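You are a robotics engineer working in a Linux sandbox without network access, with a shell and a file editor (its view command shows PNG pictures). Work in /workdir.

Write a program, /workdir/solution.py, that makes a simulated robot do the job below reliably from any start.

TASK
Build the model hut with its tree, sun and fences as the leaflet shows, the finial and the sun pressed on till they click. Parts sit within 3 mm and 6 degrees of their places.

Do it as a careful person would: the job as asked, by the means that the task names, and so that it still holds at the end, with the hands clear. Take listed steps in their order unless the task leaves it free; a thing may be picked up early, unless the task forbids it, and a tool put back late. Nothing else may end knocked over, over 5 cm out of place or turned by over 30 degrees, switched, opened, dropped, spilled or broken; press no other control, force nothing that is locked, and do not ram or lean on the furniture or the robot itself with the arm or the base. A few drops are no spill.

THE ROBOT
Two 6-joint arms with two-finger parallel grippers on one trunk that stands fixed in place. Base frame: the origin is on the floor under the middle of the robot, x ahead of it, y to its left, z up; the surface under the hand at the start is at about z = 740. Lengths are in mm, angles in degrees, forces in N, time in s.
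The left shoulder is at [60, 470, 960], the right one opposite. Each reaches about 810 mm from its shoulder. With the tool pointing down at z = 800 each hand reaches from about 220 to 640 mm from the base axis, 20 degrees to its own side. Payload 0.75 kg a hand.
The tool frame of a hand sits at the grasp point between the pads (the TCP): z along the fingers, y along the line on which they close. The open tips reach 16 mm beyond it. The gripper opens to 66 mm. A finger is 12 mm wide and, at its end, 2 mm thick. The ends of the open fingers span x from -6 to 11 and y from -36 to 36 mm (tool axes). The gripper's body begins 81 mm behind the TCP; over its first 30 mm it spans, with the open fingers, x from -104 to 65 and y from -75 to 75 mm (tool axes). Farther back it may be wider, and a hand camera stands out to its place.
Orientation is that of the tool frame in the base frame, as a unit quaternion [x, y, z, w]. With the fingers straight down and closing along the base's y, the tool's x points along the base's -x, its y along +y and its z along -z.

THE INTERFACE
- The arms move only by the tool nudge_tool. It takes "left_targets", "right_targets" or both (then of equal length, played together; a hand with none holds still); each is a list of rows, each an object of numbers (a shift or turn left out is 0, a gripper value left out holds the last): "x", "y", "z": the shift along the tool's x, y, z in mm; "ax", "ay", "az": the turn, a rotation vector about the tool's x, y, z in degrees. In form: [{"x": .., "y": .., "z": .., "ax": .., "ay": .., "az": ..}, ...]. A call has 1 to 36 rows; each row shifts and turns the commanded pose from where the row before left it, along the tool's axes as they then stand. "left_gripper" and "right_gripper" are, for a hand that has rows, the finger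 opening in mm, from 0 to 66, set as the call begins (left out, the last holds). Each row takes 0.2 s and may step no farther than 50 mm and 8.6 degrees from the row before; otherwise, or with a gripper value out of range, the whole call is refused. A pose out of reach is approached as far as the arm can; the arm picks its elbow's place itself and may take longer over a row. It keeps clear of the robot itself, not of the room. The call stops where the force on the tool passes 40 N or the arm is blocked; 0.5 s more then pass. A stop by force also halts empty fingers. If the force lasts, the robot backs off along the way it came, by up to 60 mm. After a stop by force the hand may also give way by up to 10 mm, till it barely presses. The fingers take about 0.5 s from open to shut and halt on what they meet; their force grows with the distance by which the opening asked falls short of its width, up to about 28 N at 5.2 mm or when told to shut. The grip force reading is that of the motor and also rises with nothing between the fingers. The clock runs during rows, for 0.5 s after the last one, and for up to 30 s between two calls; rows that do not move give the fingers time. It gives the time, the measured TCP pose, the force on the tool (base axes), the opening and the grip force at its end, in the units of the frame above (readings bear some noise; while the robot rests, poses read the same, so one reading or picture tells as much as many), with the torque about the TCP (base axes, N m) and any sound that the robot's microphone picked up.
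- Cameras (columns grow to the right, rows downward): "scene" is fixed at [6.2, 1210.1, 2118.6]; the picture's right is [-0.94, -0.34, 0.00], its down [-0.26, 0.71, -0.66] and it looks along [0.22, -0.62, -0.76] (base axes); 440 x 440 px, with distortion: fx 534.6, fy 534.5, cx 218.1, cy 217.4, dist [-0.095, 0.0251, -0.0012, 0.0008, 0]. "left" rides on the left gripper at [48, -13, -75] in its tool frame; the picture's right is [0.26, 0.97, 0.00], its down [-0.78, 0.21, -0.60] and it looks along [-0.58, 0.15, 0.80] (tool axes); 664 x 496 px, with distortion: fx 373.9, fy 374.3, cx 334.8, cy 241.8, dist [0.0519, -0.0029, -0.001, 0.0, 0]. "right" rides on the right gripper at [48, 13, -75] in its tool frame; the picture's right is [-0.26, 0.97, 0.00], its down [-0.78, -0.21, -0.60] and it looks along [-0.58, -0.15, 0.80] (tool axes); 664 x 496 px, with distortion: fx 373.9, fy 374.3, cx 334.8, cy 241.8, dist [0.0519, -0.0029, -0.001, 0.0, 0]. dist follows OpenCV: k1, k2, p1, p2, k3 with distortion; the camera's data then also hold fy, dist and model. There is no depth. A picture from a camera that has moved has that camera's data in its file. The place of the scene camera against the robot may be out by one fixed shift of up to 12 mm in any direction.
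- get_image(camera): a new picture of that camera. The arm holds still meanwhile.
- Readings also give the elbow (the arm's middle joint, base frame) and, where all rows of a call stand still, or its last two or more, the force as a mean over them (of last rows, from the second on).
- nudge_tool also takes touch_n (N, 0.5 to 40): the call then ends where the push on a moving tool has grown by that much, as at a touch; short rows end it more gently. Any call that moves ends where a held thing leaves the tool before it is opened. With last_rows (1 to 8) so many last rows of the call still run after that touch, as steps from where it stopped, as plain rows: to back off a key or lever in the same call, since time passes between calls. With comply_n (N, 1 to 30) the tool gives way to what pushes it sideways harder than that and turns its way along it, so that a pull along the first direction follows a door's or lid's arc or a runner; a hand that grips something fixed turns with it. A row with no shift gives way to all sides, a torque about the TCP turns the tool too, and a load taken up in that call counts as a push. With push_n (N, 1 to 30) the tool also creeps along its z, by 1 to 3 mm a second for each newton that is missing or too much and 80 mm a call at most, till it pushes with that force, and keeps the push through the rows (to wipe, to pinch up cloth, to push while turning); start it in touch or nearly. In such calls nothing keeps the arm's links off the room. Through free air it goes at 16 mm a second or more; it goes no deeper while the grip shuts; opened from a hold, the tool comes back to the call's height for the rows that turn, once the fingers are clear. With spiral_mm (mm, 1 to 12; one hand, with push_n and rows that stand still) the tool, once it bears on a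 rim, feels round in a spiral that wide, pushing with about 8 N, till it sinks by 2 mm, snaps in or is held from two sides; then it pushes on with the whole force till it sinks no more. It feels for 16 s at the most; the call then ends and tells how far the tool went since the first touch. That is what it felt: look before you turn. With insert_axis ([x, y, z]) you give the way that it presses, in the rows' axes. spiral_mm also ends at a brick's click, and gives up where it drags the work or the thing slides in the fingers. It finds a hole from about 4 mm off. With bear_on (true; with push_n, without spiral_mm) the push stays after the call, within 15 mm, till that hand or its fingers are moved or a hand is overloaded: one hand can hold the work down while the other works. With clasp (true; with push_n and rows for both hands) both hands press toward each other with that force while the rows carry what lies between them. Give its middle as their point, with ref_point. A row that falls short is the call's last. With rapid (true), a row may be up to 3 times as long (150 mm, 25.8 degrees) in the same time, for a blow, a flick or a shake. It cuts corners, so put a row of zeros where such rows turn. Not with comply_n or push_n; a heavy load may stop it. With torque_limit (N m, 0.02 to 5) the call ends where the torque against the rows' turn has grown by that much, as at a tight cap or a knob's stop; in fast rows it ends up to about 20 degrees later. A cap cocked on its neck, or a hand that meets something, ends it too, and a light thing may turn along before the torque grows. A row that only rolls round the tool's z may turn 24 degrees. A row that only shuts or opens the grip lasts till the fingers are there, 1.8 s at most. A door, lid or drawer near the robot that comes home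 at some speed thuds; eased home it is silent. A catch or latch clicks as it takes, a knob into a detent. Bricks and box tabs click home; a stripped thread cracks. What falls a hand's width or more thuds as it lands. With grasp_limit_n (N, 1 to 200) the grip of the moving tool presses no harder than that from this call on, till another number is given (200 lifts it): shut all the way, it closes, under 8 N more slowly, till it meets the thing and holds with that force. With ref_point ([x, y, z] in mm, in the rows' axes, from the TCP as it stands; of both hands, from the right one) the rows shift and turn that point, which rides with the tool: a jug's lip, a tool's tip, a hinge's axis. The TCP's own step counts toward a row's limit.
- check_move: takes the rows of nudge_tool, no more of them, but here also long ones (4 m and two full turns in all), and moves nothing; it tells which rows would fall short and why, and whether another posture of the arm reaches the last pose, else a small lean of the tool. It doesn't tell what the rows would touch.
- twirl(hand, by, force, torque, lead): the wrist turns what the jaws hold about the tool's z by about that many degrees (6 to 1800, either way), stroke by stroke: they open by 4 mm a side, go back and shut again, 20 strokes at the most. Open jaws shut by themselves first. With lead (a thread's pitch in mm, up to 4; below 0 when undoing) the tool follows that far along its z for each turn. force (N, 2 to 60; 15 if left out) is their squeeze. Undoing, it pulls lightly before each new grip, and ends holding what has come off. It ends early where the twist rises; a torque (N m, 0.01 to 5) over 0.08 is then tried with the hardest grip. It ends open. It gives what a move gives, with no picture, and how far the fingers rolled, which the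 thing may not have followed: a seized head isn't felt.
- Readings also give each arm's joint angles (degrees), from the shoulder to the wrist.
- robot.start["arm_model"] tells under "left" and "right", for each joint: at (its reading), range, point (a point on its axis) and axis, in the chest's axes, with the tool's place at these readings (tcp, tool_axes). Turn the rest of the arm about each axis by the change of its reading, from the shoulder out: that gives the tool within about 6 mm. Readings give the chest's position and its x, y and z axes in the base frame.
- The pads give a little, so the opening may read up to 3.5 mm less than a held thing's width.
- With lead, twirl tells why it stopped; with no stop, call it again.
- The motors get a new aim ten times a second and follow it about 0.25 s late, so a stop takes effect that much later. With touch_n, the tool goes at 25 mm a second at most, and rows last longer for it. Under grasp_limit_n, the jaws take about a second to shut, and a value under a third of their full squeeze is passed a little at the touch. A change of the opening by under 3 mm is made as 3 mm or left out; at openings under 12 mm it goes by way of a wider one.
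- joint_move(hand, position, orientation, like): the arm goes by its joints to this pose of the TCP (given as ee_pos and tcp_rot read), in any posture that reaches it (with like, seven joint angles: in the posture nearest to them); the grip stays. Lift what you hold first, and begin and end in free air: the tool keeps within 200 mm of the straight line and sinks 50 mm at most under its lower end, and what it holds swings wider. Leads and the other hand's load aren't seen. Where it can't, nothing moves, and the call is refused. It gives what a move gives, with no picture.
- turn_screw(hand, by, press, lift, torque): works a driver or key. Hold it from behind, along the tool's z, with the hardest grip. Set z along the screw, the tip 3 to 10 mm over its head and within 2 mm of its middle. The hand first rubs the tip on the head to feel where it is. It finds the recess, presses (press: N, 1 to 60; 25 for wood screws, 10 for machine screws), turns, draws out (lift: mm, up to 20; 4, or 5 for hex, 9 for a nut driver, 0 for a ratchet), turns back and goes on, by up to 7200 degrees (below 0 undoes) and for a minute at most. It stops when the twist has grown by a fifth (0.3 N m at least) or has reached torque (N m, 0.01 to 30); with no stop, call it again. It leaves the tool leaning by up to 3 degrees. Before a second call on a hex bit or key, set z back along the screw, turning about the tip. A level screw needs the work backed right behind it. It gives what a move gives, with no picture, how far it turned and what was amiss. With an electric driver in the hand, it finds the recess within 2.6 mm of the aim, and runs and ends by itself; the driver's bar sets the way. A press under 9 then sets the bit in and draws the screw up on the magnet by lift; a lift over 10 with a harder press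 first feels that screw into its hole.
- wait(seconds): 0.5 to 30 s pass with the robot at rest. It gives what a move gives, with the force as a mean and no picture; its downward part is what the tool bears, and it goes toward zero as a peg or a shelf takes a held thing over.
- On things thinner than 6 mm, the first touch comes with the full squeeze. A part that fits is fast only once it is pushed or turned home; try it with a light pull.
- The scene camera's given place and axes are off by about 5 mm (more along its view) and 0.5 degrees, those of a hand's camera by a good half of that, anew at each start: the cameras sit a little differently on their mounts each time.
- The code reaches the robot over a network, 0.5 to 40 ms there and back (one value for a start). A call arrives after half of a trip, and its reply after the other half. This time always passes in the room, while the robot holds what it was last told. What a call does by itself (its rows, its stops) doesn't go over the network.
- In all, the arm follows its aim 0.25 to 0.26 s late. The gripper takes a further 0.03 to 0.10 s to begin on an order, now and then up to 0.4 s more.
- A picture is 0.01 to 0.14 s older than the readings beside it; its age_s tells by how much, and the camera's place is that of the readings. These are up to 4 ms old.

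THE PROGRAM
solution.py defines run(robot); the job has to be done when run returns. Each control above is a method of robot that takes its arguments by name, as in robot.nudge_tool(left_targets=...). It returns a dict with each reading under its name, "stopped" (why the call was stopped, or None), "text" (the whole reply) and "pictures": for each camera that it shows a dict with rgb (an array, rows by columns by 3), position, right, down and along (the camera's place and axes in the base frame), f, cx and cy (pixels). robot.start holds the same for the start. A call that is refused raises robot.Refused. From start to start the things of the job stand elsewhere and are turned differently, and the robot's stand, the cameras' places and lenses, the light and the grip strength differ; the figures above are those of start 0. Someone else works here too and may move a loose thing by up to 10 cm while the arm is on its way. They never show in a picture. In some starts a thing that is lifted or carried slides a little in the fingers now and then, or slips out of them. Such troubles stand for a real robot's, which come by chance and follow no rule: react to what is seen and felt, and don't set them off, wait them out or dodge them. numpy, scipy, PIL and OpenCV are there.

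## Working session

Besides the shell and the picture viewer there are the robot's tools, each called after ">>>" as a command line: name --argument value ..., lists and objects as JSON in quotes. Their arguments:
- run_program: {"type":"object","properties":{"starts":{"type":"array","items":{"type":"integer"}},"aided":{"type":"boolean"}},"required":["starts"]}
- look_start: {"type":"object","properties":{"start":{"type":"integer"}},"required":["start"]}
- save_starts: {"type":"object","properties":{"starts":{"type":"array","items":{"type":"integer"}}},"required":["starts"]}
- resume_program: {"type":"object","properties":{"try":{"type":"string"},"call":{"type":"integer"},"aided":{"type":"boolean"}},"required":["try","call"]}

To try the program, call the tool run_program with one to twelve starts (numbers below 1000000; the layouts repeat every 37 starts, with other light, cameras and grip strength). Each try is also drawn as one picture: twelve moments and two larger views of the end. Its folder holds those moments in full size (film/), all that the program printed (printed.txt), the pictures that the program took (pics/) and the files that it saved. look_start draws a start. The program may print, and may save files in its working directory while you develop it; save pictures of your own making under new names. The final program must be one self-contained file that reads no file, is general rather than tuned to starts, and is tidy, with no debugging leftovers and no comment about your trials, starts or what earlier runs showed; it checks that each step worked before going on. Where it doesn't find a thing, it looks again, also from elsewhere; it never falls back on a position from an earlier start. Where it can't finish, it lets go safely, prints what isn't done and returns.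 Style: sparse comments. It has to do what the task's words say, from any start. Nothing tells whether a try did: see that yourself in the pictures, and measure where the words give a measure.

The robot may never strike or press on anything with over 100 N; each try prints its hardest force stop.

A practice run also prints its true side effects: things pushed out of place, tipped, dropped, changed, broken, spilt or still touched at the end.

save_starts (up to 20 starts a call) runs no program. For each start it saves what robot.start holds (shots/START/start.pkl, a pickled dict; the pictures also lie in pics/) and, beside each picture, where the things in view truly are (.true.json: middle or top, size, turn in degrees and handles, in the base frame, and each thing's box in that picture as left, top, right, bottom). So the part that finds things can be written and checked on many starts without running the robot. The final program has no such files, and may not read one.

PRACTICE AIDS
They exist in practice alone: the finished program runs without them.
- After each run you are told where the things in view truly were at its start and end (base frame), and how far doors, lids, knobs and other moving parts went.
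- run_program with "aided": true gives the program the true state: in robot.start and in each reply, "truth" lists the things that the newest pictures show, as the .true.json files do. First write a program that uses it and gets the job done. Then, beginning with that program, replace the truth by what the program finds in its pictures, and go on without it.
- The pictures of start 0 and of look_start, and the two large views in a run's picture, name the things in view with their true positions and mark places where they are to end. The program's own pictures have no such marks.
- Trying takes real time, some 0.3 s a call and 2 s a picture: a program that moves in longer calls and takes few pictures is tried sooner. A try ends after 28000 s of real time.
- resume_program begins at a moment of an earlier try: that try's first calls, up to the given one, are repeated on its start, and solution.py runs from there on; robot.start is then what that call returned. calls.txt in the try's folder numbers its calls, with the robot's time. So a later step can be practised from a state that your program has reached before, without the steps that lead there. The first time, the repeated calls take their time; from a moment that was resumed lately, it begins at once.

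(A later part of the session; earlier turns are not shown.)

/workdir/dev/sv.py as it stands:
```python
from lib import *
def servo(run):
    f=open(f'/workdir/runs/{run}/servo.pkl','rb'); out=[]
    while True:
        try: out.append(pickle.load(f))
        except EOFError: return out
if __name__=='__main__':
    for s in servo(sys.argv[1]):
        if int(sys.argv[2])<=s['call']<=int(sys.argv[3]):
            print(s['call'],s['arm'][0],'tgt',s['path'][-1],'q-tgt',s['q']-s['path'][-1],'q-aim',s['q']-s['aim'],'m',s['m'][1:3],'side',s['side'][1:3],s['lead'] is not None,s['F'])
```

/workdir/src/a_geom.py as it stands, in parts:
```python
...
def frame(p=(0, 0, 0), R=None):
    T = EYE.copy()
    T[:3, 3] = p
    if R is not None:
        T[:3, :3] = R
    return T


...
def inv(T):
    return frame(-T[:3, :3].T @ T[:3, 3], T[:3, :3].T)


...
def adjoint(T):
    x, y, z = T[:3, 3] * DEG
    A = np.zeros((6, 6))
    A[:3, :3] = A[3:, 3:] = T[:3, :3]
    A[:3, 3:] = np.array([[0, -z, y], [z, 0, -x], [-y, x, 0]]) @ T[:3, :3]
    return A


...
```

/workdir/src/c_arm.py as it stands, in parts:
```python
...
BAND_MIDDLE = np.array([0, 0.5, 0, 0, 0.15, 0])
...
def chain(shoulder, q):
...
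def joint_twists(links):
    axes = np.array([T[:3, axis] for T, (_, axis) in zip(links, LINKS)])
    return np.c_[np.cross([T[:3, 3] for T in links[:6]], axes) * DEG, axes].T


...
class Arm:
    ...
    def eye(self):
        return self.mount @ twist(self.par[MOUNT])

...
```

```bash
cd /workdir/dev; cat > sv3.py <<'E'
from sv import *
for run in sorted(glob.glob('/workdir/runs/039_*')):
  run=os.path.basename(run); S=servo(run)
  for side in 'lr':
    sh=np.array([60,470*(1 if side=='l' else -1),960.]); A=[];b=[]; n=0
    for s in S:
        if s['arm'][0]!=side: continue
        if not s['done']: break
        if s['lead'] is not None or not s['rest']: continue
        L=chain(sh,s['q']); J=adjoint(frame(-np.array([400,sh[1]*0.4,900])))@joint_twists(L); Ji=np.linalg.inv(J)
        W=1/np.array([.3,.6,.4,.5,.3,.5])
        A.append(W[:,None]*np.c_[Ji,np.diag(-s['side']/2),np.eye(6)[:,[1,2,4]]]); b.append(W*(s['q']-s['aim'])); n+=1
    A=np.vstack(A);b=np.hstack(b); x=np.linalg.lstsq(A,b,rcond=None)[0]
    m=np.array([s['m'] for s in S if s['arm'][0]==side]); sat=(np.abs(m-BAND_MIDDLE)>1.99).any(1).sum()
    print(run[4:],side,n,'off',x[:6].round(1),'band',x[6:12].round(1),'mid',x[12:].round(1),'rms %.2f'%np.std(A@x-b),'sat',sat)
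E
python sv3.py
```

```text
start45 l 321 off [-0.9 -0.5  6.3 -1.1 -0.8 -0. ] band [0.3 2.1 0.7 0.3 0.4 0.3] mid [ 1.5 -0.1  0.2] rms 0.91 sat 13
start45 r 229 off [ 3.9  1.9  9.   0.7 -1.1  0. ] band [0.3 1.8 0.6 0.3 0.3 0.3] mid [ 1.2  0.4 -0.1] rms 0.86 sat 1
start46 l 329 off [ 3.9 -3.3  6.5 -0.6 -1.1 -0. ] band [0.2 2.  0.8 0.2 0.5 0.4] mid [ 1.2  0.3 -0. ] rms 0.69 sat 4
start46 r 131 off [ 2.7  2.6 10.4  1.  -0.8 -0. ] band [0.2 1.7 0.9 0.3 0.4 0.4] mid [ 1.1  0.5 -0.1] rms 0.82 sat 0
start47 l 154 off [ 2.  -1.8  8.8 -0.7 -0.8  0.1] band [0.2 2.2 0.8 0.3 0.5 0.3] mid [ 1.4  0.5 -0.2] rms 0.55 sat 0
start47 r 148 off [ 2.1  2.3  9.2  0.9 -0.9 -0.1] band [0.2 2.  0.9 0.3 0.4 0.3] mid [1.2 0.4 0. ] rms 0.68 sat 0
start48 l 357 off [ 5.4 -1.3  5.5 -0.6 -0.3  0.1] band [0.2 1.9 0.7 0.3 0.4 0.4] mid [ 1.   0.4 -0.1] rms 0.98 sat 37
start48 r 121 off [ 1.2  2.1  8.6  1.  -0.6  0.1] band [0.2 1.7 0.8 0.1 0.4 0.1] mid [1.1 0.5 0. ] rms 0.75 sat 0
start49 l 240 off [ 1.8 -1.3  7.8 -1.  -0.9  0.1] band [0.2 2.1 0.8 0.2 0.4 0.3] mid [ 1.2  0.5 -0. ] rms 0.76 sat 0
start49 r 152 off [ 1.7  0.6  8.3  0.6 -1.   0.1] band [0.3 2.  0.7 0.3 0.3 0.3] mid [1.2 0.4 0. ] rms 0.73 sat 0
start50 l 145 off [ 1.  -3.7  6.1 -0.8 -0.4 -0. ] band [0.2 2.3 0.9 0.2 0.4 0.3] mid [1.3 0.3 0.1] rms 0.59 sat 1
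start50 r 150 off [ 1.5  1.  11.8  1.1 -0.8 -0.3] band [0.2 1.8 0.7 0.2 0.5 0.2] mid [ 1.4  0.5 -0.1] rms 0.77 sat 2
start51 l 276 off [ 2.   0.   8.5 -1.  -0.6 -0. ] band [0.3 2.1 0.6 0.2 0.4 0.3] mid [ 1.3  0.4 -0. ] rms 0.75 sat 0
start51 r 83 off [ 1.4  1.6  7.1  0.8 -0.9  0.1] band [0.2 1.9 0.7 0.3 0.4 0.3] mid [1.3 0.3 0.1] rms 0.71 sat 0
start54 l 162 off [ 2.5  0.5  6.  -0.6 -0.9 -0.1] band [0.2 2.  0.8 0.2 0.5 0.3] mid [ 1.2  0.5 -0. ] rms 0.78 sat 0
start54 r 148 off [-0.2  1.7 11.7  1.  -1.  -0.1] band [0.3 1.9 0.8 0.3 0.5 0.3] mid [ 1.2  0.5 -0.1] rms 0.83 sat 1
start55 l 240 off [ 1.5 -0.6  7.4 -0.6 -0.8  0.1] band [0.3 2.2 0.7 0.3 0.4 0.4] mid [1.2 0.3 0. ] rms 0.71 sat 0
start55 r 144 off [ 2.5  3.3  8.9  1.1 -0.8 -0.1] band [0.3 2.3 0.8 0.3 0.5 0.2] mid [ 1.5  0.5 -0. ] rms 0.77 sat 0
start57 l 264 off [ 0.8 -1.4  9.3 -0.9 -0.7  0.1] band [0.2 2.3 0.7 0.3 0.5 0.3] mid [ 1.3  0.4 -0. ] rms 0.69 sat 1
start57 r 147 off [ 2.4  2.1  9.7  0.9 -0.9 -0. ] band [0.2 2.1 0.8 0.3 0.3 0.3] mid [ 1.4  0.5 -0.1] rms 0.66 sat 0
start66 l 803 off [ 6.8 -4.6 11.8 -0.6 -1.  -0.3] band [0.2 2.5 1.  0.2 0.4 0.4] mid [ 1.3  1.3 -0.4] rms 0.99 sat 731
start66 r 160 off [ 1.8  2.9  9.3  1.2 -0.7 -0.1] band [0.3 1.8 1.  0.3 0.4 0.4] mid [1.2 0.4 0. ] rms 0.77 sat 0
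start71 l 169 off [ 0.6 -3.   9.4 -0.7 -1.1 -0. ] band [0.3 2.1 0.6 0.3 0.3 0.2] mid [ 1.4  0.4 -0.2] rms 0.67 sat 0
start71 r 123 off [-0.   1.2  8.9  1.2 -0.6  0.1] band [0.2 2.  0.7 0.3 0.4 0.4] mid [1.1 0.2 0.2] rms 0.78 sat 1
```

```bash
cd /workdir/dev; cat > sv4.py <<'E'
from sv import *
for run in sorted(glob.glob('/workdir/runs/0[23]*/servo.pkl')):
  run=run.split('/')[-2]
  try: S=servo(run)
  except Exception as e: continue
  for side in 'lr':
    sh=np.array([60,470*(1 if side=='l' else -1),960.]); A=[];b=[]; n=0; on=False
    for s in S:
        if s['arm'][0]!=side: continue
        if not s['done']:
            if n>40: break
            on=True; A=[];b=[];n=0; c=s['call']; continue
        if not on or s['lead'] is not None or not s['rest']: continue
        L=chain(sh,s['q']); J=adjoint(frame(-np.array([400,sh[1]*0.4,900])))@joint_twists(L); Ji=np.linalg.inv(J)
        W=1/np.array([.3,.6,.4,.5,.3,.5])
        A.append(W[:,None]*np.c_[Ji,np.diag(-s['side']/2),np.eye(6)[:,[1,2,4]]]); b.append(W*(s['q']-s['aim'])); n+=1
    if n<30: continue
    A=np.vstack(A);b=np.hstack(b); x=np.linalg.lstsq(A,b,rcond=None)[0]; y=np.linalg.lstsq(A[:,6:],b,rcond=None)[0]
    print(run,side,c,n,'off',x[:6].round(1),'mid',x[12:].round(1),'rms %.2f'%np.std(A@x-b),'| no off: band',y[:6].round(1),'mid',y[6:].round(2),'rms %.2f'%np.std(A[:,6:]@y-b))
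E
python sv4.py
```

```text
023_start13 l 547 134 off [-13.9 -22.8   3.2  -1.2  -0.3  -2.8] mid [ 1.4  0.6 -0.1] rms 0.74 | no off: band [3.7 1.9 0.8 0.4 0.4 0.4] mid [ 1.26  0.07 -0.38] rms 3.36
023_start3 l 492 128 off [ 1.8 -3.7  9.4 -1.2 -1.   0.1] mid [1.3 0.3 0.1] rms 0.76 | no off: band [0.2 2.1 0.5 0.7 0.4 0.5] mid [ 0.51 -0.21  0.01] rms 1.36
023_start3 r 448 102 off [ 3.   6.3  8.   1.7 -1.7 -0. ] mid [1.4 0.2 0.1] rms 0.83 | no off: band [0.  1.8 0.3 0.7 0.7 0.3] mid [ 0.72 -0.49 -0.7 ] rms 2.09
023_start4 l 596 96 off [-0.6 -8.4  3.4 -1.1 -0.6 -0.2] mid [1.2 0.2 0.1] rms 0.61 | no off: band [0.2 1.8 0.5 0.4 0.5 0.2] mid [ 1.13 -0.43 -0.27] rms 1.65
023_start6 l 492 147 off [ 1.2 -1.   7.3 -0.9 -0.6  0.1] mid [ 1.2  0.3 -0. ] rms 0.62 | no off: band [0.2 2.1 0.7 0.3 0.4 0.4] mid [ 0.41  0.27 -0.08] rms 0.99
023_start6 r 450 60 off [-3.8  4.9 17.8  3.1 -1.1 -0.7] mid [1.  0.3 0.1] rms 0.63 | no off: band [-0.8  1.6  0.9  2.1  1.   0.3] mid [-1.79  1.77 -0.78] rms 3.39
026_start10 l 552 132 off [ 4.7 -1.5 12.8 -1.  -2.1  0.1] mid [1.1 0.4 0. ] rms 0.79 | no off: band [ 0.1  1.8  0.7  0.   0.7 -0.1] mid [-0.27 -0.02 -0.25] rms 1.44
026_start11 l 498 131 off [ 3.4 -1.1  8.9 -0.9 -1.  -0.1] mid [ 1.3  0.5 -0.2] rms 0.70 | no off: band [0.2 1.9 0.9 0.5 0.4 0.4] mid [ 0.55 -0.07 -0.08] rms 1.06
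026_start7 l 594 299 off [ 2.5 -1.1  9.6 -1.2 -0.9  0.1] mid [1.2 0.2 0. ] rms 0.56 | no off: band [0.2 2.4 0.9 0.4 0.4 0.4] mid [ 0.23  0.04 -0.08] rms 1.11
026_start7 r 464 121 off [ 0.6  0.7 11.   0.5 -1.   0.1] mid [ 1.3  0.2 -0. ] rms 0.97 | no off: band [0.  2.  0.7 0.6 0.3 0.4] mid [ 0.11 -0.08  0.44] rms 1.19
029_start10 l 454 106 off [ 3.5  0.2  3.9 -0.7 -0.1  0.2] mid [ 0.9  0.3 -0.1] rms 0.68 | no off: band [0.2 2.2 0.8 0.4 0.6 0.2] mid [ 0.85 -0.16  0.14] rms 1.22
029_start19 l 441 114 off [ 0.4 -2.2  8.1 -1.3 -1.  -0. ] mid [1.5 0.2 0.1] rms 0.62 | no off: band [0.1 2.2 0.9 0.9 0.5 0.5] mid [ 0.35  0.48 -0.37] rms 1.24
029_start21 l 621 170 off [ 0.7 -1.8 10.3 -1.4 -0.8  0.1] mid [ 1.2  0.5 -0.1] rms 0.79 | no off: band [0.  2.  0.6 0.6 0.3 0.4] mid [-0.04  0.57 -0.2 ] rms 1.37
029_start21 r 340 127 off [ 1.8  1.6  5.   0.7 -0.7  0.1] mid [1.2 0.3 0.2] rms 0.84 | no off: band [-0.   2.1  0.7  0.5  0.5  0.4] mid [ 0.66  0.09 -0.06] rms 1.09
030_start22 l 466 121 off [ 2.5 -0.5  6.3 -0.8 -1.1 -0.1] mid [ 1.1  0.4 -0.1] rms 0.61 | no off: band [0.1 1.9 0.7 0.2 0.4 0.1] mid [ 0.37  0.41 -0.52] rms 1.12
030_start24 l 524 86 off [ 2.7 -2.3 10.2 -1.1 -1.3 -0.1] mid [ 1.3  0.4 -0. ] rms 0.58 | no off: band [0.  1.9 0.6 0.7 0.3 0.4] mid [ 0.27  0.12 -0.25] rms 1.16
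030_start25 l 521 135 off [ 1.8 -3.2  9.  -1.2 -0.7 -0.1] mid [ 1.2  0.6 -0.1] rms 0.73 | no off: band [0.2 2.  0.7 0.3 0.4 0.3] mid [ 0.53 -0.06  0.18] rms 1.22
030_start26 l 484 146 off [ 2.7 -1.7  5.9 -0.7 -1.1  0.3] mid [1.1 0.4 0. ] rms 0.72 | no off: band [0.  1.9 0.6 0.5 0.4 0.4] mid [ 0.59  0.31 -0.44] rms 1.22
030_start27 l 474 148 off [ 1.7 -2.6  6.6 -0.8 -1.1 -0.1] mid [1.1 0.4 0.1] rms 0.68 | no off: band [0.2 2.2 0.7 0.5 0.6 0.4] mid [ 0.47  0.19 -0.35] rms 1.06
030_start28 l 502 117 off [ 3.5 -3.3  8.1 -1.  -1.  -0. ] mid [0.9 0.5 0.1] rms 0.64 | no off: band [0.2 1.6 0.6 0.5 0.4 0.4] mid [ 0.43 -0.15 -0.05] rms 1.08
030_start30 l 521 133 off [ 2.2 -2.7  6.5 -0.9 -0.6 -0. ] mid [1.1 0.4 0.1] rms 0.66 | no off: band [0.2 2.  0.8 0.6 0.4 0.4] mid [ 0.81 -0.33  0.24] rms 1.18
036_start113 l 545 109 off [ 2.  -2.2  8.  -1.2 -0.8 -0.2] mid [1.1 0.4 0.1] rms 0.68 | no off: band [-0.1  2.1  0.7  0.7  0.5  0.3] mid [ 0.28  0.18 -0.06] rms 1.37
036_start113 r 503 76 off [ 2.6  0.3  5.   0.4 -0.8  0.1] mid [ 1.3  0.7 -0.1] rms 0.69 | no off: band [0.  1.9 0.9 0.4 0.4 0.2] mid [ 0.92  0.29 -0.13] rms 0.91
036_start116 l 536 113 off [ 2.5 -3.9  7.9 -1.2 -1.   0.1] mid [ 1.2  0.3 -0. ] rms 0.59 | no off: band [0.1 2.  0.7 0.2 0.5 0.3] mid [ 0.55 -0.18 -0.2 ] rms 1.11
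037_start112 r 417 115 off [ 1.8  0.9  7.5  0.3 -1.   0.2] mid [ 1.4  0.4 -0.1] rms 0.71 | no off: band [0.2 2.2 0.7 0.7 0.4 0.3] mid [ 0.69 -0.    0.06] rms 0.89
037_start200 l 492 135 off [ 2.5 -0.2  6.7 -1.  -0.9 -0.1] mid [1.4 0.1 0. ] rms 0.77 | no off: band [0.  2.1 0.6 0.5 0.4 0.4] mid [ 0.65  0.19 -0.39] rms 1.51
037_start201 l 584 84 off [ 3.5 -2.8 10.3 -1.3 -1.2  0.1] mid [ 1.3  0.6 -0. ] rms 0.66 | no off: band [0.  2.2 0.7 0.4 0.4 0.5] mid [ 0.42 -0.07 -0.07] rms 1.23
037_start44 r 374 132 off [ 1.9  2.4 10.8  1.1 -1.3 -0.1] mid [ 1.4  0.5 -0. ] rms 0.70 | no off: band [-0.   2.2  0.7  0.8  0.5  0.3] mid [ 0.25  0.27 -0.14] rms 1.13
037_start69 l 441 100 off [ 2.6 -2.8  7.5 -1.3 -0.8  0. ] mid [1.1 0.3 0. ] rms 0.58 | no off: band [-0.   2.   0.6  0.4  0.5  0.2] mid [ 0.51 -0.21 -0.14] rms 1.29
039_start47 l 510 117 off [ 1.2 -1.9  8.2 -1.1 -1.  -0. ] mid [ 1.4  0.3 -0.1] rms 0.56 | no off: band [0.1 2.  0.8 0.3 0.4 0.3] mid [ 0.47  0.29 -0.37] rms 1.21
039_start48 r 679 50 off [ 1.5  0.5  8.1  0.5 -0.9 -0.1] mid [ 1.2  0.4 -0. ] rms 0.61 | no off: band [0.1 1.6 0.6 0.4 0.3 0.5] mid [0.29 0.22 0.07] rms 0.86
039_start50 l 494 89 off [ 2.6 -2.   9.  -1.2 -0.9  0.1] mid [1.2 0.4 0.1] rms 0.59 | no off: band [0.1 2.1 0.8 0.3 0.4 0.4] mid [ 0.42 -0.11  0.13] rms 1.11
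039_start51 r 441 83 off [-0.2  0.1 -1.2 -0.1 -0.1 -0. ] mid [1.1 0.2 0.1] rms 0.71 | no off: band [0.3 1.5 0.7 0.3 0.5 0.3] mid [ 1.19  0.36 -0.07] rms 0.77
039_start54 l 504 118 off [ 0.5 -1.   6.6 -1.  -0.8  0. ] mid [1.  0.4 0.1] rms 0.57 | no off: band [-0.   1.9  0.8  0.6  0.5  0.3] mid [ 0.16  0.72 -0.41] rms 1.17
039_start71 l 517 101 off [ 2.4 -2.3  9.5 -0.9 -0.9  0.1] mid [ 1.1  0.3 -0. ] rms 0.58 | no off: band [0.2 2.  0.6 0.6 0.5 0.4] mid [ 0.29 -0.09  0.11] rms 0.99
```

```bash
cd /workdir; awk '$1>=150 && $1<=300' runs/039_start46/log.txt | grep -v '   pic' | cut -c1-200
```

```text
 151  307  sight 0.71 hold [ -2.03   0.04 -56.95] rel [-0.18 -0.13 32.81  6.6   6.06 -0.07] seat [0. 0. 0.] pic 44
 152  309     at [ 1.54  0.37 16.04  7.01  6.3  -0.01] err [ 3.19 -1.28 -3.39] F [1.8, -2.4, 3.0]
 153  310     at [ 0.65  1.37 15.92  7.16  6.63  0.12] err [ 2.3  -0.28 -3.51] F [5.4, -9.3, -2.8]
 154  310     at [-1.41  0.49 16.81  6.85  7.12 -0.01] err [ 0.25 -1.16  0.38] F [5.1, -6.4, -2.7]
 155  311     at [-1.37  1.53 16.99  6.96  7.   -0.  ] err [ 0.28 -0.12  0.55] F [-3.5, 6.0, 0.4]
 156  315     at [ 0.07  0.27  5.86  0.04  0.05 -0.32] err [-1.23  1.57  0.86] F [-6.0, 7.0, 1.2]
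 157  316     at [ 0.12  0.6   0.25 -0.31 -0.13 -0.33] err [ 0.12  0.6  -0.6 ] F [-3.3, 2.9, 2.0]
 157  316  ENTER pos True [ 1. -1.] [7 7] [ 0.12  0.6   0.25 -0.31 -0.13 -0.33]
 161  323 GAUGE post 0.64 [-0.04 -0.03 -0.21  0.19  0.04  0.12] misfit 0.09 pic 46
 168  338 EXAMINE post True [299.  62. 795.] [299.2  61.4 754.1] yaw 96 tilt 0.1 pic 49
 168  338 RECHECK post True
 168  338    CHECKPOINT seat4 call 168
 168  338 TAKE plain wall left cost 1.4 lean 0 [ 0.  0. 52.] 6 22 22 from [515.5 344.8 748. ] yaw 91 tilt 0.0 to [379. 112. 766.] pic 50
 174  345  closed 5.1 25.5 [0.05 0.   0.49 0.   0.15 0.  ]
 176  348  held 4.9 [-0.47 -0.06  0.37 -0.52  0.06  0.01]
 180  361  sight 0.86 hold [ -7.66   0.65 -66.71] rel [-7.18  2.17 86.78 -1.03  0.08 -1.7 ] seat [-0.18  0.58 -0.25] pic 53
 181  363     at [-2.69  0.71 76.29 -0.12  3.53 -0.05] err [-0.95  0.71 -0.93] F [-6.1, 7.6, -1.7]
 182  364     at [-1.74  1.73 77.7   0.12  3.43  0.02] err [-0.    1.73  0.48] F [-6.1, 8.2, -2.3]
 183  365     at [-2.16 -0.56 73.2   0.04  3.51  0.02] err [-0.43 -0.56 -1.02] F [2.3, -2.1, 3.1]
 184  365     at [-1.8  -0.42 73.93 -0.02  3.75  0.03] err [-0.07 -0.42 -0.29] F [-8.8, 9.0, -2.4]
 185  366     at [-2.47 -0.48 72.78 -0.05  3.44  0.03] err [-0.74 -0.48 -1.44] F [9.0, -12.0, 0.1]
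 186  366     at [-2.56  0.23 74.2   0.04  3.51  0.02] err [-0.82  0.23 -0.02] F [-8.0, 8.9, -0.5]
 187  367     at [-0.54  0.22 74.89  0.18  3.33 -0.07] err [1.2  0.22 0.67] F [-7.8, 9.9, -1.4]
 188  371     at [ 1.55  1.01 65.84  0.14  0.19 -0.09] err [0.25 1.01 2.84] F [8.4, -10.2, -0.4]
 190  376  sight 0.87 hold [ -7.02   0.52 -66.25] rel [ 1.92  1.21 66.23  0.1  -0.05  0.26] seat [-0.36  0.63 -0.28] pic 55
 191  379     at [ 0.91  1.42 64.57  0.19 -0.34  0.25] err [0.86 1.5  3.31] F [1.3, -1.7, 7.2]
 193  384  sight 0.89 hold [ -4.58   0.42 -66.26] rel [ 2.99  1.61 64.39  0.19 -2.44  0.51] seat [-0.59  0.65 -0.3 ] pic 57
 193  384  ENTER pw False [1. 1.] [3.5 0. ] [ 2.99  1.61 64.39  0.19 -2.44  0.51]
 197  392  sight 0.90 hold [ -3.58   0.47 -66.04] rel [ 2.02  0.59 94.84  0.12 -4.03  0.21] seat [-0.42  0.65 -0.32] pic 59
 198  394     at [ 1.11  0.16 78.79  0.29 -3.49  0.08] err [-0.62  0.16  1.57] F [2.2, -0.7, 2.5]
 199  395     at [ 2.08 -0.06 77.37  0.2  -3.56  0.09] err [ 0.35 -0.06  0.15] F [-7.9, 7.7, -1.9]
 200  396     at [ 1.81 -0.91 75.01 -0.37 -3.75  0.21] err [ 0.08 -0.91  0.78] F [1.7, -2.4, 3.4]
 201  396     at [ 0.94 -0.26 73.14 -0.1  -3.37  0.11] err [-0.79 -0.26 -1.08] F [-5.3, 6.0, 0.0]
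 202  397     at [ 2.3  -0.18 73.19  0.27 -3.32 -0.41] err [ 0.57 -0.18 -1.04] F [-0.2, -0.7, -2.5]
 203  398     at [ 1.72  0.23 75.16  0.05 -3.38 -0.07] err [-0.01  0.23  0.94] F [0.4, 0.1, -4.3]
 204  398     at [ 1.84  0.49 75.28  0.2  -3.56  0.08] err [0.1  0.49 1.05] F [9.0, -8.6, -1.1]
 205  401     at [-1.42 -0.03 63.23 -0.03 -0.32  0.2 ] err [-0.12 -0.03  0.23] F [-7.6, 9.2, -1.8]
 207  406  sight 0.97 hold [ -4.2    0.46 -66.57] rel [-3.    0.46 62.69 -0.01 -0.47  0.04] seat [-0.2   0.44 -0.32] pic 61
 208  409     at [-0.92 -1.19 56.83 -0.11  0.09  0.11] err [-0.96 -1.12 -0.92] F [-3.7, 3.8, 0.9]
 209  411     at [ 0.14 -0.45 46.21 -0.15 -0.06 -0.38] err [ 0.07 -0.3   0.28] F [-0.8, 0.0, 2.7]
 210  412     at [-0.49 -0.56 35.51 -0.23  0.03 -0.38] err [-0.59 -0.34  0.14] F [-0.5, 0.6, 3.4]
 211  414     at [-0.82 -0.52 26.01 -0.16 -0.06 -0.39] err [-0.95 -0.23  1.29] F [1.2, -0.8, 4.5]
 212  416     at [-1.63 -0.58 15.62 -0.21  0.18  0.02] err [-1.78 -0.23  0.36] F [-0.3, 0.9, 3.9]
 213  418     at [-2.23  0.22  5.74 -0.13  0.24 -0.07] err [-2.42  0.63  0.82] F [0.7, 2.2, 5.2]
 214  420     at [-2.76  0.16  0.04 -0.05  0.15  0.08] err [-2.96  0.6   1.22] F [-1.4, 3.7, 5.2]
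 214  420  ENTER pw True [-1. -1.] [3.5 0. ] [-2.76  0.16  0.04 -0.05  0.15  0.08]
 218  425 GAUGE plain wall 0.77 [-0.33  0.37  0.29  0.07 -0.09  0.16] misfit 0.25 pic 63
 218  425    CHECKPOINT seat5 call 218
 218  425 TAKE plain wall left cost 1.4 lean 0 [ 0.  0. 52.] 6 22 22 from [514.7 454.8 748. ] yaw 90 tilt 0.0 to [332. 151. 766.] pic 64
 226  436  closed 4.9 25.9 [-0.    0.    0.69  0.   -0.05 -0.  ]
 228  439  held 4.9 [-1.2  -0.15  0.19 -0.12  0.27  0.09]
 233  460  sight 0.58 hold [  2.47   2.29 -58.36] rel [ 2.96 -0.53 94.64  2.77  6.95  2.23] seat [ 1.6   5.18 -0.09] pic 67
 234  463     at [ 0.72  1.33 78.04 -0.23  3.12 -0.05] err [2.46 1.33 0.82] F [7.4, -6.2, -1.0]
 235  464     at [-0.98  0.78 76.81 -0.11  3.23 -0.05] err [ 0.75  0.78 -0.42] F [-4.1, 5.0, -1.0]
 236  464     at [-1.98  0.29 73.64  0.13  3.45 -0.04] err [-0.24  0.29 -0.58] F [-3.4, 4.8, 1.5]
 237  465     at [-1.07 -0.71 75.84  0.13  3.45 -0.04] err [ 0.66 -0.71  1.62] F [-0.9, 0.9, 0.2]
 238  466     at [-2.15  0.6  74.64  0.13  3.45 -0.04] err [-0.41  0.6   0.42] F [6.1, -7.8, -1.9]
 239  467     at [-1.95 -0.74 74.27 -0.21  3.47 -0.05] err [-0.22 -0.74  0.05] F [-0.7, -0.3, 2.4]
 240  467     at [-0.94  0.4  73.67 -0.    3.35  0.18] err [ 0.79  0.4  -0.55] F [-4.5, 4.8, 0.2]
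 241  472     at [ 3.93 -1.12 71.35 -0.64 -0.64  0.16] err [ 2.63 -1.12  8.35] F [5.9, -4.0, 6.1]
 243  478  sight 0.64 hold [  0.94   0.42 -58.92] rel [ 2.33 -1.67 70.38 -2.04  0.36 -0.78] seat [ 1.48  3.99 -0.04] pic 69
 244  483     at [ 2.55 -0.81 70.16 -0.21 -0.61 -0.26] err [ 2.64 -0.54  4.78] F [1.1, 1.1, 10.9]
 246  488  sight 0.57 hold [  0.42   0.07 -58.83] rel [ 2.17 -0.98 69.7  -0.46  0.83  0.17] seat [ 1.4   4.09 -0.03] pic 71
 246  488  ENTER pw False [1. 1.] [3.5 0. ] [ 2.17 -0.98 69.7  -0.46  0.83  0.17]
 250  499  sight 0.63 hold [ -0.27  -0.01 -58.87] rel [-2.27 -0.46 95.21 -0.32  4.96  1.02] seat [1.69 3.8  0.02] pic 73
 251  502     at [-2.21  1.63 76.31  0.33  3.69  0.07] err [-0.48  1.63 -0.91] F [1.3, -2.0, 3.9]
 252  503     at [-3.27 -0.04 75.63  0.2   3.59  0.06] err [-1.54 -0.04 -1.59] F [0.8, 0.3, -2.6]
 253  504     at [-2.24 -0.01 73.34  0.21  3.59 -0.05] err [-0.51 -0.01 -0.88] F [-0.5, -0.8, 1.8]
 254  505     at [-2.04 -0.48 75.65 -0.27  3.28  0.03] err [-0.31 -0.48  1.42] F [6.6, -7.3, -2.0]
 255  506     at [-1.09 -0.11 73.41 -0.25  3.49  0.03] err [ 0.64 -0.11 -0.81] F [-5.2, 5.3, -0.2]
 256  507     at [-1.09 -0.9  73.67  0.09  3.48  0.05] err [ 0.64 -0.9  -0.55] F [-5.6, 6.3, -0.2]
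 257  508     at [-0.78 -1.17 75.54 -0.14  3.26 -0.19] err [ 0.95 -1.17  1.31] F [6.8, -7.6, -2.7]
 258  515     at [ 4.26 -1.9  70.32 -0.37 -0.5  -0.05] err [ 2.96 -1.9   7.32] F [6.3, -6.9, 3.7]
 260  519  sight 0.54 hold [ -0.62   0.2  -59.  ] rel [ 3.33 -2.09 69.55 -0.16  0.89  0.56] seat [ 2.39  4.23 -0.04] pic 75
 261  524     at [ 3.14 -1.89 68.95 -0.28 -0.39  0.26] err [ 3.3  -1.55  4.39] F [2.1, -0.8, 10.5]
 263  528  sight 0.52 hold [ -1.36  -0.03 -59.06] rel [ 2.54 -1.58 68.32 -0.61  1.3  -0.84] seat [1.86 3.64 0.  ] pic 77
 263  528  ENTER pw False [ 1. -1.] [3.5 0. ] [ 2.54 -1.58 68.32 -0.61  1.3  -0.84]
 267  537  sight 0.53 hold [ -1.51  -0.24 -59.2 ] rel [ 3.39  0.32 95.17 -0.19 -2.73 -0.04] seat [2.01 3.37 0.04] pic 79
 268  540     at [ 1.52  1.43 75.75  0.1  -3.06  0.21] err [-0.21  0.94 -1.47] F [1.2, -1.5, 4.2]
 269  540     at [ 1.21 -0.45 78.15 -0.06 -3.71  0.07] err [-0.52 -0.95  0.93] F [4.3, -5.4, -2.9]
 270  541     at [ 2.24  1.32 72.89  0.18 -3.61  0.09] err [ 0.51  0.82 -1.33] F [0.3, -1.9, 2.6]
 271  542     at [ 1.62  0.43 76.13 -0.39 -3.48  0.15] err [-0.11 -0.06  1.91] F [1.8, -1.3, -6.2]
 272  543     at [ 1.42  1.17 72.85  0.32 -3.5  -0.12] err [-0.31  0.67 -1.38] F [-4.7, 7.7, -0.9]
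 273  543     at [ 2.19 -1.25 75.21 -0.11 -3.49 -0.28] err [ 0.45 -1.74  0.98] F [2.0, -2.4, -4.7]
 274  544     at [ 2.64 -0.36 75.18 -0.29 -3.7   0.16] err [ 0.91 -0.85  0.96] F [5.1, -6.9, -0.1]
 275  549     at [ 2.79 -0.42 68.52 -0.34 -0.72 -0.24] err [ 4.09 -0.92  5.52] F [-2.5, 6.2, 8.6]
 277  553  sight 0.44 hold [ -1.61   0.16 -59.42] rel [ 3.31  0.12 67.68  0.05 -0.31 -0.61] seat [1.57 3.16 0.09] pic 81
 278  558     at [ 4.34 -0.95 67.38 -0.19 -0.82  0.01] err [ 4.49 -0.61  4.71] F [3.4, -0.4, 11.1]
 280  565  sight 0.55 hold [-12.1    0.64 -54.97] rel [-6.62 -0.07 69.11  0.36 10.74 -3.16] seat [1.21 2.56 0.04] pic 83
 280  565  ENTER pw False [-1.  1.] [3.5 0. ] [-6.62 -0.07 69.11  0.36 10.74 -3.16]
 284  574  sight 0.65 hold [-13.61   0.58 -57.47] rel [ 1.23 -0.85 91.5  -0.57 -1.98  1.14] seat [1.79 2.96 0.07] pic 85
 285  577     at [ 1.73  1.63 76.43  0.53 -3.34 -0.06] err [ 0.41  2.08 -0.79] F [-0.1, -2.1, 3.6]
 286  578     at [ 2.26  0.4  77.09 -0.07 -3.86 -0.09] err [ 0.94  0.84 -0.13] F [3.0, -4.0, -4.3]
 287  579     at [ 2.27 -2.96 75.55 -0.42 -3.6  -0.05] err [ 0.95 -2.52  1.33] F [-4.4, 6.8, 4.4]
 288  580     at [ 2.73 -2.39 75.16 -0.23 -3.62 -0.36] err [ 1.4  -1.94  0.94] F [0.2, -1.7, 6.6]
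 289  581     at [ 2.43  0.02 74.68  0.14 -3.52  0.08] err [1.11 0.47 0.46] F [2.8, -3.4, 4.7]
 290  582     at [ 1.45  0.99 74.59 -0.03 -3.61  0.28] err [0.13 1.43 0.37] F [5.2, -7.9, 0.7]
 291  583     at [ 0.75 -0.38 74.9  -0.09 -3.63  0.03] err [-0.57  0.07  0.68] F [-2.3, 6.6, 2.2]
 292  589     at [ 1.32 -2.74 66.39 -0.28 -0.71 -0.08] err [ 3.03 -2.29  3.39] F [-2.3, 5.1, 5.7]
 294  594  sight 0.68 hold [-22.19   0.36 -51.86] rel [-7.3  -1.67 67.35 -1.86  9.26 -0.99] seat [-0.2   1.8  -0.03] pic 87
 295  598     at [ 2.64 -1.15 64.92 -0.12 -0.44 -0.03] err [ 2.61 -0.96  2.56] F [3.3, -0.7, 9.1]
 297  601  sight 0.78 hold [-30.62   0.4  -44.77] rel [-7.47 -1.5  65.21 -0.3  13.03  0.55] seat [-0.87  1.78 -0.01] pic 89
 297  601  ENTER pw False [-1. -1.] [3.5 0. ] [-7.47 -1.5  65.21 -0.3  13.03  0.55]
 297  601 TROUBLE no room for the hand | entries < mate < fill pic 89
 297  601    CHECKPOINT trouble1 call 297
 299  605 SURVEY 2 pic 90
```

```bash
cd /workdir; sed -n 1,75p src/a_geom.py; cd dev; python sv.py 039_start46 180 265
```

```text
"""Builds the model hut. Lengths in mm, angles in degrees, poses as 4 x 4 matrices."""
import contextlib
import itertools
import math

import cv2
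import numpy as np
from scipy.spatial import ConvexHull, cKDTree

DEG = math.pi / 180
EYE = np.eye(4)
UP = np.array([0.0, 0.0, 1.0])
DOWN = np.diag([-1.0, 1.0, -1.0])
TABLE = 740.0


class Trouble(Exception):
    pass


# ---------------------------------------------------------------- geometry

def rot(v):
    return cv2.Rodrigues(np.asarray(v, float) * DEG)[0]


def rotvec(R):
    return cv2.Rodrigues(np.ascontiguousarray(R))[0].ravel() / DEG


def rx(a):
    return rot((a, 0, 0))


def ry(a):
    return rot((0, a, 0))


def rz(a):
    return rot((0, 0, a))


def frame(p=(0, 0, 0), R=None):
    T = EYE.copy()
    T[:3, 3] = p
    if R is not None:
        T[:3, :3] = R
    return T


def turn(R):
    return frame(R=R)


def inv(T):
    return frame(-T[:3, :3].T @ T[:3, 3], T[:3, :3].T)


def twist(v):
    return frame(v[:3], rot(v[3:]))


def untwist(T):
    return np.r_[T[:3, 3], rotvec(T[:3, :3])]


def carry(T, P):
    return np.asarray(P, float) @ T[:3, :3].T + T[:3, 3]


def raised(T, dz):
    return frame((0, 0, dz)) @ T


def blend(A, B, w):
181 l tgt [-49.19  34.3   68.82   4.49  84.81  33.53] q-tgt [ 0.17  0.03  0.13 -0.07 -0.09  0.22] q-aim [-0.01 -0.01 -0.09  0.12 -0.1   0.08] m [ 1.08 -0.61] side [ 1. -1.] False [-6.1, 7.6, -1.7]
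182 l tgt [-49.19  34.3   68.82   4.49  84.81  33.53] q-tgt [ 0.14  0.05 -0.19  0.07  0.    0.1 ] q-aim [ 0.08  0.65 -0.32  0.21 -0.07  0.12] m [ 1.11 -0.52] side [ 0.45 -1.  ] False [-6.1, 8.2, -2.3]
183 l tgt [-49.19  34.46  69.14   4.49  84.34  33.49] q-tgt [-0.04 -0.1   0.37  0.03 -0.28 -0.1 ] q-aim [-0.04 -0.09 -0.62  0.34  0.03 -0.04] m [ 1.13 -0.61] side [1. 1.] False [2.3, -2.1, 3.1]
184 l tgt [-49.19  34.46  69.14   4.49  84.34  33.49] q-tgt [-0.09  0.19 -0.24  0.1   0.29 -0.12] q-aim [-0.22  0.15 -0.29  0.5   0.09 -0.35] m [ 1.09 -0.44] side [ 1. -1.] False [-8.8, 9.0, -2.4]
185 l tgt [-49.19  34.46  69.14   4.49  84.34  33.49] q-tgt [ 0.04 -0.14  0.52 -0.07 -0.41 -0.01] q-aim [-0.32  2.16 -0.42  0.42 -0.09 -0.34] m [ 1.17 -0.55] side [-1.  1.] False [9.0, -12.0, 0.1]
186 l tgt [-49.19  34.46  69.14   4.49  84.34  33.49] q-tgt [ 0.05 -0.13  0.24  0.04 -0.12  0.01] q-aim [-0.2  -0.15  0.31  0.35 -0.37 -0.33] m [ 1.11 -0.32] side [ 1. -1.] False [-8.0, 8.9, -0.5]
187 l tgt [-49.19  34.46  69.14   4.49  84.34  33.49] q-tgt [-0.08 -0.04 -0.08  0.06 -0.12 -0.03] q-aim [-0.18 -0.12  0.11  0.48 -0.42 -0.35] m [ 1.05 -0.21] side [ 1. -1.] False [-7.8, 9.9, -1.4]
188 l tgt [-48.4   32.68  74.07   2.71  78.15  34.35] q-tgt [-0.04  0.06 -0.64  0.22  0.67  0.02] q-aim [-0.4   2.21 -1.27  0.73  0.69 -0.33] m [ 1.03 -0.24] side [-1.  1.] True [8.4, -10.2, -0.4]
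191 l tgt [-48.36  32.54  74.79   2.93  77.66  34.8 ] q-tgt [ 0.12 -0.24 -0.26 -0.04  0.13 -0.18] q-aim [-0.22 -0.34 -0.9   0.44  0.15 -0.5 ] m [ 1.03 -0.24] side [1. 1.] True [1.3, -1.7, 7.2]
194 l tgt [-48.15  31.24  72.85   2.8   80.48  34.87] q-tgt [ 0.09  0.36 -0.55 -0.06  0.43  0.19] q-aim [-0.27  2.52 -0.4   0.44  0.07 -0.17] m [ 1.03 -0.24] side [-1. -1.] False [-1.1, 1.0, -6.1]
195 l tgt [-47.84  29.43  73.45   2.07  80.86  35.88] q-tgt [-0.03  0.19 -0.32  0.1   0.3   0.01] q-aim [-0.35  2.51 -1.2   0.57  0.28 -0.26] m [ 1.19 -0.49] side [-1.  1.] False [7.9, -9.3, -1.3]
198 l tgt [-47.97  30.66  74.78   2.36  78.9   35.82] q-tgt [-0.07 -0.31  0.22  0.24 -0.06 -0.23] q-aim [-0.1  -0.15 -0.8   0.51  0.3  -0.27] m [ 1.28 -0.64] side [1. 1.] False [2.2, -0.7, 2.5]
199 l tgt [-47.97  30.66  74.78   2.36  78.9   35.82] q-tgt [-0.09 -0.11  0.15  0.13 -0.2  -0.23] q-aim [-0.34 -0.09  0.    0.76 -0.05 -0.6 ] m [ 1.14 -0.54] side [ 1. -1.] False [-7.9, 7.7, -1.9]
200 l tgt [-47.98  30.84  75.08   2.37  78.42  35.8 ] q-tgt [ 0.15 -0.13  0.05 -0.47  0.08  0.09] q-aim [-0.25 -0.16 -0.81  0.22  0.32 -0.38] m [ 1.1  -0.47] side [1. 1.] False [1.7, -2.4, 3.4]
201 l tgt [-47.98  30.84  75.08   2.37  78.42  35.8 ] q-tgt [ 0.04  0.06  0.11 -0.02 -0.01 -0.06] q-aim [ 0.   -0.03 -0.41  0.2   0.27 -0.26] m [ 1.04 -0.45] side [1.   0.21] False [-5.3, 6.0, 0.0]
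202 l tgt [-47.98  30.84  75.08   2.37  78.42  35.8 ] q-tgt [-0.24  0.1   0.05  0.35 -0.17  0.05] q-aim [-0.26  1.22  0.04  0.56  0.08 -0.33] m [ 1.06 -0.4 ] side [-0.04 -1.  ] False [-0.2, -0.7, -2.5]
203 l tgt [-47.98  30.84  75.08   2.37  78.42  35.8 ] q-tgt [-0.04  0.03 -0.23  0.11  0.27  0.01] q-aim [-0.47  2.27 -0.22  0.74  0.08 -0.23] m [ 1.11 -0.38] side [-1. -1.] False [0.4, 0.1, -4.3]
204 l tgt [-47.98  30.84  75.08   2.37  78.42  35.8 ] q-tgt [-0.03 -0.14  0.02  0.13 -0.04 -0.16] q-aim [-0.47  2.11 -0.85  0.81  0.27 -0.36] m [ 1.13 -0.48] side [-1.  1.] False [9.0, -8.6, -1.1]
205 l tgt [-48.82  33.79  72.5    4.28  81.05  34.58] q-tgt [ 0.12 -0.27  0.39 -0.2  -0.37 -0.05] q-aim [-0.04 -0.33  0.31  0.27 -0.45 -0.25] m [ 1.06 -0.47] side [ 1. -1.] True [-7.6, 9.2, -1.8]
208 l tgt [-48.98  34.48  72.23   4.28  80.62  34.26] q-tgt [-0.02 -0.09  0.34 -0.06 -0.11 -0.16] q-aim [-0.18 -0.15 -0.52  0.42  0.19 -0.36] m [ 1.06 -0.47] side [1. 1.] True [-3.7, 3.8, 0.9]
209 l tgt [-48.99  35.24  73.25   4.31  78.84  34.15] q-tgt [ 0.03 -0.03 -0.   -0.13  0.04  0.38] q-aim [-0.13 -0.1  -0.86  0.34  0.34  0.1 ] m [ 1.06 -0.47] side [1. 1.] True [-0.8, 0.0, 2.7]
210 l tgt [-49.01  35.98  74.07   4.34  77.28  34.04] q-tgt [ 0.08 -0.03  0.03 -0.15  0.12  0.41] q-aim [-0.08 -0.09 -0.83  0.32  0.42  0.21] m [ 1.06 -0.47] side [1. 1.] True [-0.5, 0.6, 3.4]
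211 l tgt [-49.02  36.77  74.82   4.38  75.75  33.94] q-tgt [ 0.11 -0.27  0.21 -0.15  0.06  0.4 ] q-aim [-0.05 -0.33 -0.65  0.33  0.36  0.2 ] m [ 1.06 -0.47] side [1. 1.] True [1.2, -0.8, 4.5]
212 l tgt [-49.03  37.52  75.41   4.42  74.41  33.85] q-tgt [ 0.14 -0.08  0.1  -0.09  0.25 -0.02] q-aim [-0.02 -0.15 -0.76  0.38  0.55 -0.22] m [ 1.06 -0.47] side [1. 1.] True [-0.3, 0.9, 3.9]
213 l tgt [-49.05  38.38  75.98   4.46  72.98  33.75] q-tgt [ 0.2  -0.13  0.09  0.02  0.31  0.06] q-aim [ 0.04 -0.19 -0.77  0.5   0.6  -0.14] m [ 1.06 -0.47] side [1. 1.] True [0.7, 2.2, 5.2]
214 l tgt [-49.06  38.9   76.28   4.48  72.15  33.69] q-tgt [ 0.24 -0.34  0.41  0.03  0.1  -0.09] q-aim [ 0.08 -0.41 -0.45  0.51  0.4  -0.3 ] m [ 1.06 -0.47] side [1. 1.] True [-1.4, 3.7, 5.2]
216 l tgt [-48.88  35.89  74.78   4.34  76.35  33.92] q-tgt [-0.01 -0.15  0.5  -0.25 -0.26 -0.29] q-aim [-0.17  2.04  0.42  0.49 -0.34 -0.79] m [ 1.06 -0.47] side [-1. -1.] False [0.0, 1.1, -6.0]
219 r tgt [ -1.   -21.33 107.61  -3.45  90.25  -1.59] q-tgt [-1.11 -0.14 -0.5   1.08  0.44 -1.43] q-aim [-1.21  0.94 -0.62  1.17  0.07 -1.45] m [-0.04  0.27] side [-1.  1.] False [7.9, 0.5, 3.4]
220 l tgt [-0.45 29.26 89.91 -0.31 63.28 90.97] q-tgt [ 0.3  -0.04  0.48 -1.39 -0.36  1.16] q-aim [-0.16 -0.21 -0.02 -0.83 -0.25  0.45] m [ 0.96 -0.12] side [1. 1.] False [-2.5, 1.0, 2.0]
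222 l tgt [-0.4  29.96 90.44 -0.33 62.08 91.05] q-tgt [ 0.03 -0.11 -0.05 -0.3   0.04  0.18] q-aim [ 0.07 -0.3  -0.22 -0.97 -0.1   0.58] m [0.93 0.22] side [1. 1.] False [0.4, 0.5, 3.8]
223 l tgt [-0.41 32.99 91.65 -0.34 57.83 91.06] q-tgt [-0.05 -0.12 -0.29 -0.13  0.13  0.04] q-aim [ 0.01 -0.37 -0.48 -0.93  0.    0.52] m [0.88 0.2 ] side [1. 1.] False [2.6, 0.8, 2.9]
224 l tgt [-0.41 33.32 91.74 -0.34 57.42 91.06] q-tgt [-0.07  0.16 -0.01 -0.13 -0.11  0.03] q-aim [-0.17 -0.17 -0.41 -1.03 -0.14  0.54] m [ 0.79 -0.  ] side [1. 1.] False [-2.9, -0.6, 1.5]
225 l tgt [-0.41 33.32 91.74 -0.34 57.42 91.06] q-tgt [-0.02 -0.1   0.02  0.06  0.11 -0.2 ] q-aim [-0.32  1.89 -0.38 -0.9  -0.3   0.33] m [ 0.87 -0.01] side [-1.  1.] False [8.0, -0.5, -4.0]
227 l tgt [-0.43 28.96 89.95 -0.18 63.69 90.8 ] q-tgt [ 0.05 -0.04  0.33  0.19 -0.45 -0.37] q-aim [-0.26  1.91  0.72 -0.74 -0.86  0.05] m [0.82 0.  ] side [-1. -1.] False [0.2, -0.2, -5.0]
230 l tgt [-45.8   18.23  92.85  -3.14  73.18 -48.88] q-tgt [-0.24  0.2  -0.65  0.87  0.65 -0.45] q-aim [-0.22 -0.13 -0.81  0.33  0.3  -0.58] m [0.79 0.23] side [1. 1.] False [0.9, -1.1, 3.6]
231 r tgt [ 39.85  56.96  56.82  80.52  63.63 124.33] q-tgt [ 0.99  0.85 -0.29 -1.19  0.23  1.28] q-aim [-0.19 -0.42  0.02 -0.6   0.55  0.26] m [-0.14 -0.08] side [ 1. -1.] False [-10.9, -10.3, 3.0]
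234 l tgt [-47.11  15.83 100.16  -1.33  64.29 -48.41] q-tgt [ 0.29 -0.3   0.3   0.16 -0.41  0.27] q-aim [ 0.14  1.76 -0.32 -0.03 -0.3  -0.17] m [ 0.93 -0.23] side [-1.  1.] False [7.4, -6.2, -1.0]
235 l tgt [-47.11  15.83 100.16  -1.33  64.29 -48.41] q-tgt [ 0.06 -0.18  0.37  0.15 -0.45  0.05] q-aim [ 0.12 -0.58  0.74  0.34 -1.01  0.09] m [ 0.72 -0.02] side [ 1. -1.] False [-4.1, 5.0, -1.0]
236 l tgt [-47.11  16.08 100.42  -1.33  63.78 -48.4 ] q-tgt [-0.08  0.04  0.07  0.14 -0.03 -0.09] q-aim [ 0.01 -0.45  0.61  0.39 -0.59 -0.02] m [0.64 0.15] side [ 1. -1.] False [-3.4, 4.8, 1.5]
237 l tgt [-47.11  16.08 100.42  -1.33  63.78 -48.4 ] q-tgt [-0.06  0.08 -0.47  0.14  0.46 -0.08] q-aim [-0.2   0.3   0.1   0.45 -0.23 -0.28] m [0.66 0.18] side [ 0.39 -1.  ] False [-0.9, 0.9, 0.2]
238 l tgt [-47.11  16.08 100.42  -1.33  63.78 -48.4 ] q-tgt [-0.07 -0.11  0.07  0.14  0.1  -0.08] q-aim [-0.35  1.62 -0.35  0.51 -0.09 -0.39] m [ 0.7  -0.03] side [-0.92  1.  ] False [6.1, -7.8, -1.9]
239 l tgt [-47.11  16.08 100.42  -1.33  63.78 -48.4 ] q-tgt [-0.02 -0.06  0.1  -0.12 -0.21  0.08] q-aim [-0.33 -0.39  0.17  0.32 -0.36 -0.27] m [0.65 0.  ] side [ 0.86 -0.19] False [-0.7, -0.3, 2.4]
240 l tgt [-47.11  16.08 100.42  -1.33  63.78 -48.4 ] q-tgt [ 0.04  0.01  0.11  0.14 -0.21 -0.2 ] q-aim [-0.28 -0.5   0.55  0.27 -0.83 -0.31] m [0.62 0.04] side [ 1. -1.] False [-4.5, 4.8, 0.2]
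241 l tgt [-48.56  15.89 103.32   2.07  59.   -51.49] q-tgt [ 0.12 -0.97 -0.27  0.16  0.34 -0.11] q-aim [ 0.12  0.78 -0.56  0.35  0.01 -0.21] m [0.62 0.09] side [-1.  1.] True [5.9, -4.0, 6.1]
244 l tgt [-49.57  16.08 102.42   4.09  60.39 -54.48] q-tgt [ 0.04 -0.48 -0.23  0.41  0.18  0.26] q-aim [ 0.04 -0.99 -0.53  0.6  -0.16  0.16] m [0.62 0.09] side [1. 1.] True [1.1, 1.1, 10.9]
247 l tgt [-49.5   14.67 101.04   4.36  62.77 -54.04] q-tgt [-0.04  0.    0.17  0.12 -0.05 -0.14] q-aim [-0.05  1.75  0.65  0.53 -0.77 -0.55] m [0.62 0.09] side [-1. -1.] False [0.2, 1.3, -5.9]
248 l tgt [-48.65  14.6   98.38   2.01  67.33 -51.78] q-tgt [ 0.01 -0.1  -0.12 -0.09  0.07 -0.02] q-aim [-0.31  1.65  0.44  0.42 -0.67 -0.48] m [0.62 0.17] side [-1. -1.] False [-0.7, 0.7, -4.9]
251 l tgt [-49.32  15.43 100.8    3.51  63.31 -52.32] q-tgt [ 0.05  0.09  0.04  0.04  0.25 -0.02] q-aim [ 0.04 -0.48 -0.26  0.23 -0.06 -0.19] m [0.55 0.09] side [1. 1.] False [1.3, -2.0, 3.9]
252 l tgt [-49.32  15.43 100.8    3.51  63.31 -52.32] q-tgt [-0.21  0.15  0.1   0.07 -0.02 -0.3 ] q-aim [-0.18  1.36  0.11  0.38 -0.16 -0.53] m [0.62 0.12] side [-0.53  0.29] False [0.8, 0.3, -2.6]
253 l tgt [-49.32  15.68 101.06   3.53  62.8  -52.36] q-tgt [-0.09  0.19 -0.1   0.06  0.14 -0.05] q-aim [-0.46 -0.25 -0.33  0.51 -0.   -0.68] m [0.68 0.16] side [1. 1.] False [-0.5, -0.8, 1.8]
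254 l tgt [-49.32  15.68 101.06   3.53  62.8  -52.36] q-tgt [-0.09 -0.34  0.23  0.04 -0.23 -0.16] q-aim [-0.5   1.55 -0.04  0.57 -0.32 -0.81] m [0.77 0.12] side [-1.  1.] False [6.6, -7.3, -2.0]
255 l tgt [-49.32  15.68 101.06   3.53  62.8  -52.36] q-tgt [ 0.15 -0.    0.18 -0.16 -0.39  0.16] q-aim [-0.3  -0.51  0.79  0.39 -0.96 -0.56] m [0.61 0.22] side [ 1. -1.] False [-5.2, 5.3, -0.2]
256 l tgt [-49.32  15.68 101.06   3.53  62.8  -52.36] q-tgt [-0.05  0.28 -0.3   0.08  0.09 -0.13] q-aim [-0.13 -0.23  0.39  0.3  -0.65 -0.47] m [0.61 0.3 ] side [ 1. -1.] False [-5.6, 6.3, -0.2]
257 l tgt [-49.32  15.68 101.06   3.53  62.8  -52.36] q-tgt [-0.05 -0.05 -0.18  0.11 -0.03  0.09] q-aim [-0.27  1.81 -0.4   0.54 -0.44 -0.62] m [0.74 0.17] side [-1.  1.] False [6.8, -7.6, -2.7]
258 l tgt [-50.79  15.61 103.96   7.29  58.2  -56.03] q-tgt [ 0.07 -0.54 -0.7   0.17  0.64  0.11] q-aim [-0.06  1.3  -1.    0.48  0.3  -0.26] m [0.72 0.09] side [-1.  1.] True [6.3, -6.9, 3.7]
261 l tgt [-51.48  14.76 105.07   8.58  57.08 -57.26] q-tgt [ 0.17 -0.2  -0.6   0.13  0.31  0.22] q-aim [ 0.04 -0.61 -0.9   0.43 -0.02 -0.14] m [0.72 0.09] side [1. 1.] True [2.1, -0.8, 10.5]
264 l tgt [-51.32  13.33 103.41   8.46  59.63 -56.73] q-tgt [-0.03 -0.1  -0.12  0.12  0.18  0.26] q-aim [-0.17  1.74  0.35  0.69 -0.54 -0.41] m [0.72 0.09] side [-1. -1.] False [0.4, 0.7, -5.5]
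265 l tgt [-54.18  10.93 105.23  14.26  59.19 -63.26] q-tgt [ 0.18  0.05 -0.34  0.1   0.28  0.13] q-aim [ 0.04  1.85 -0.7   0.46  0.02 -0.12] m [0.67 0.03] side [-1.  1.] False [6.2, -8.1, -1.2]
```

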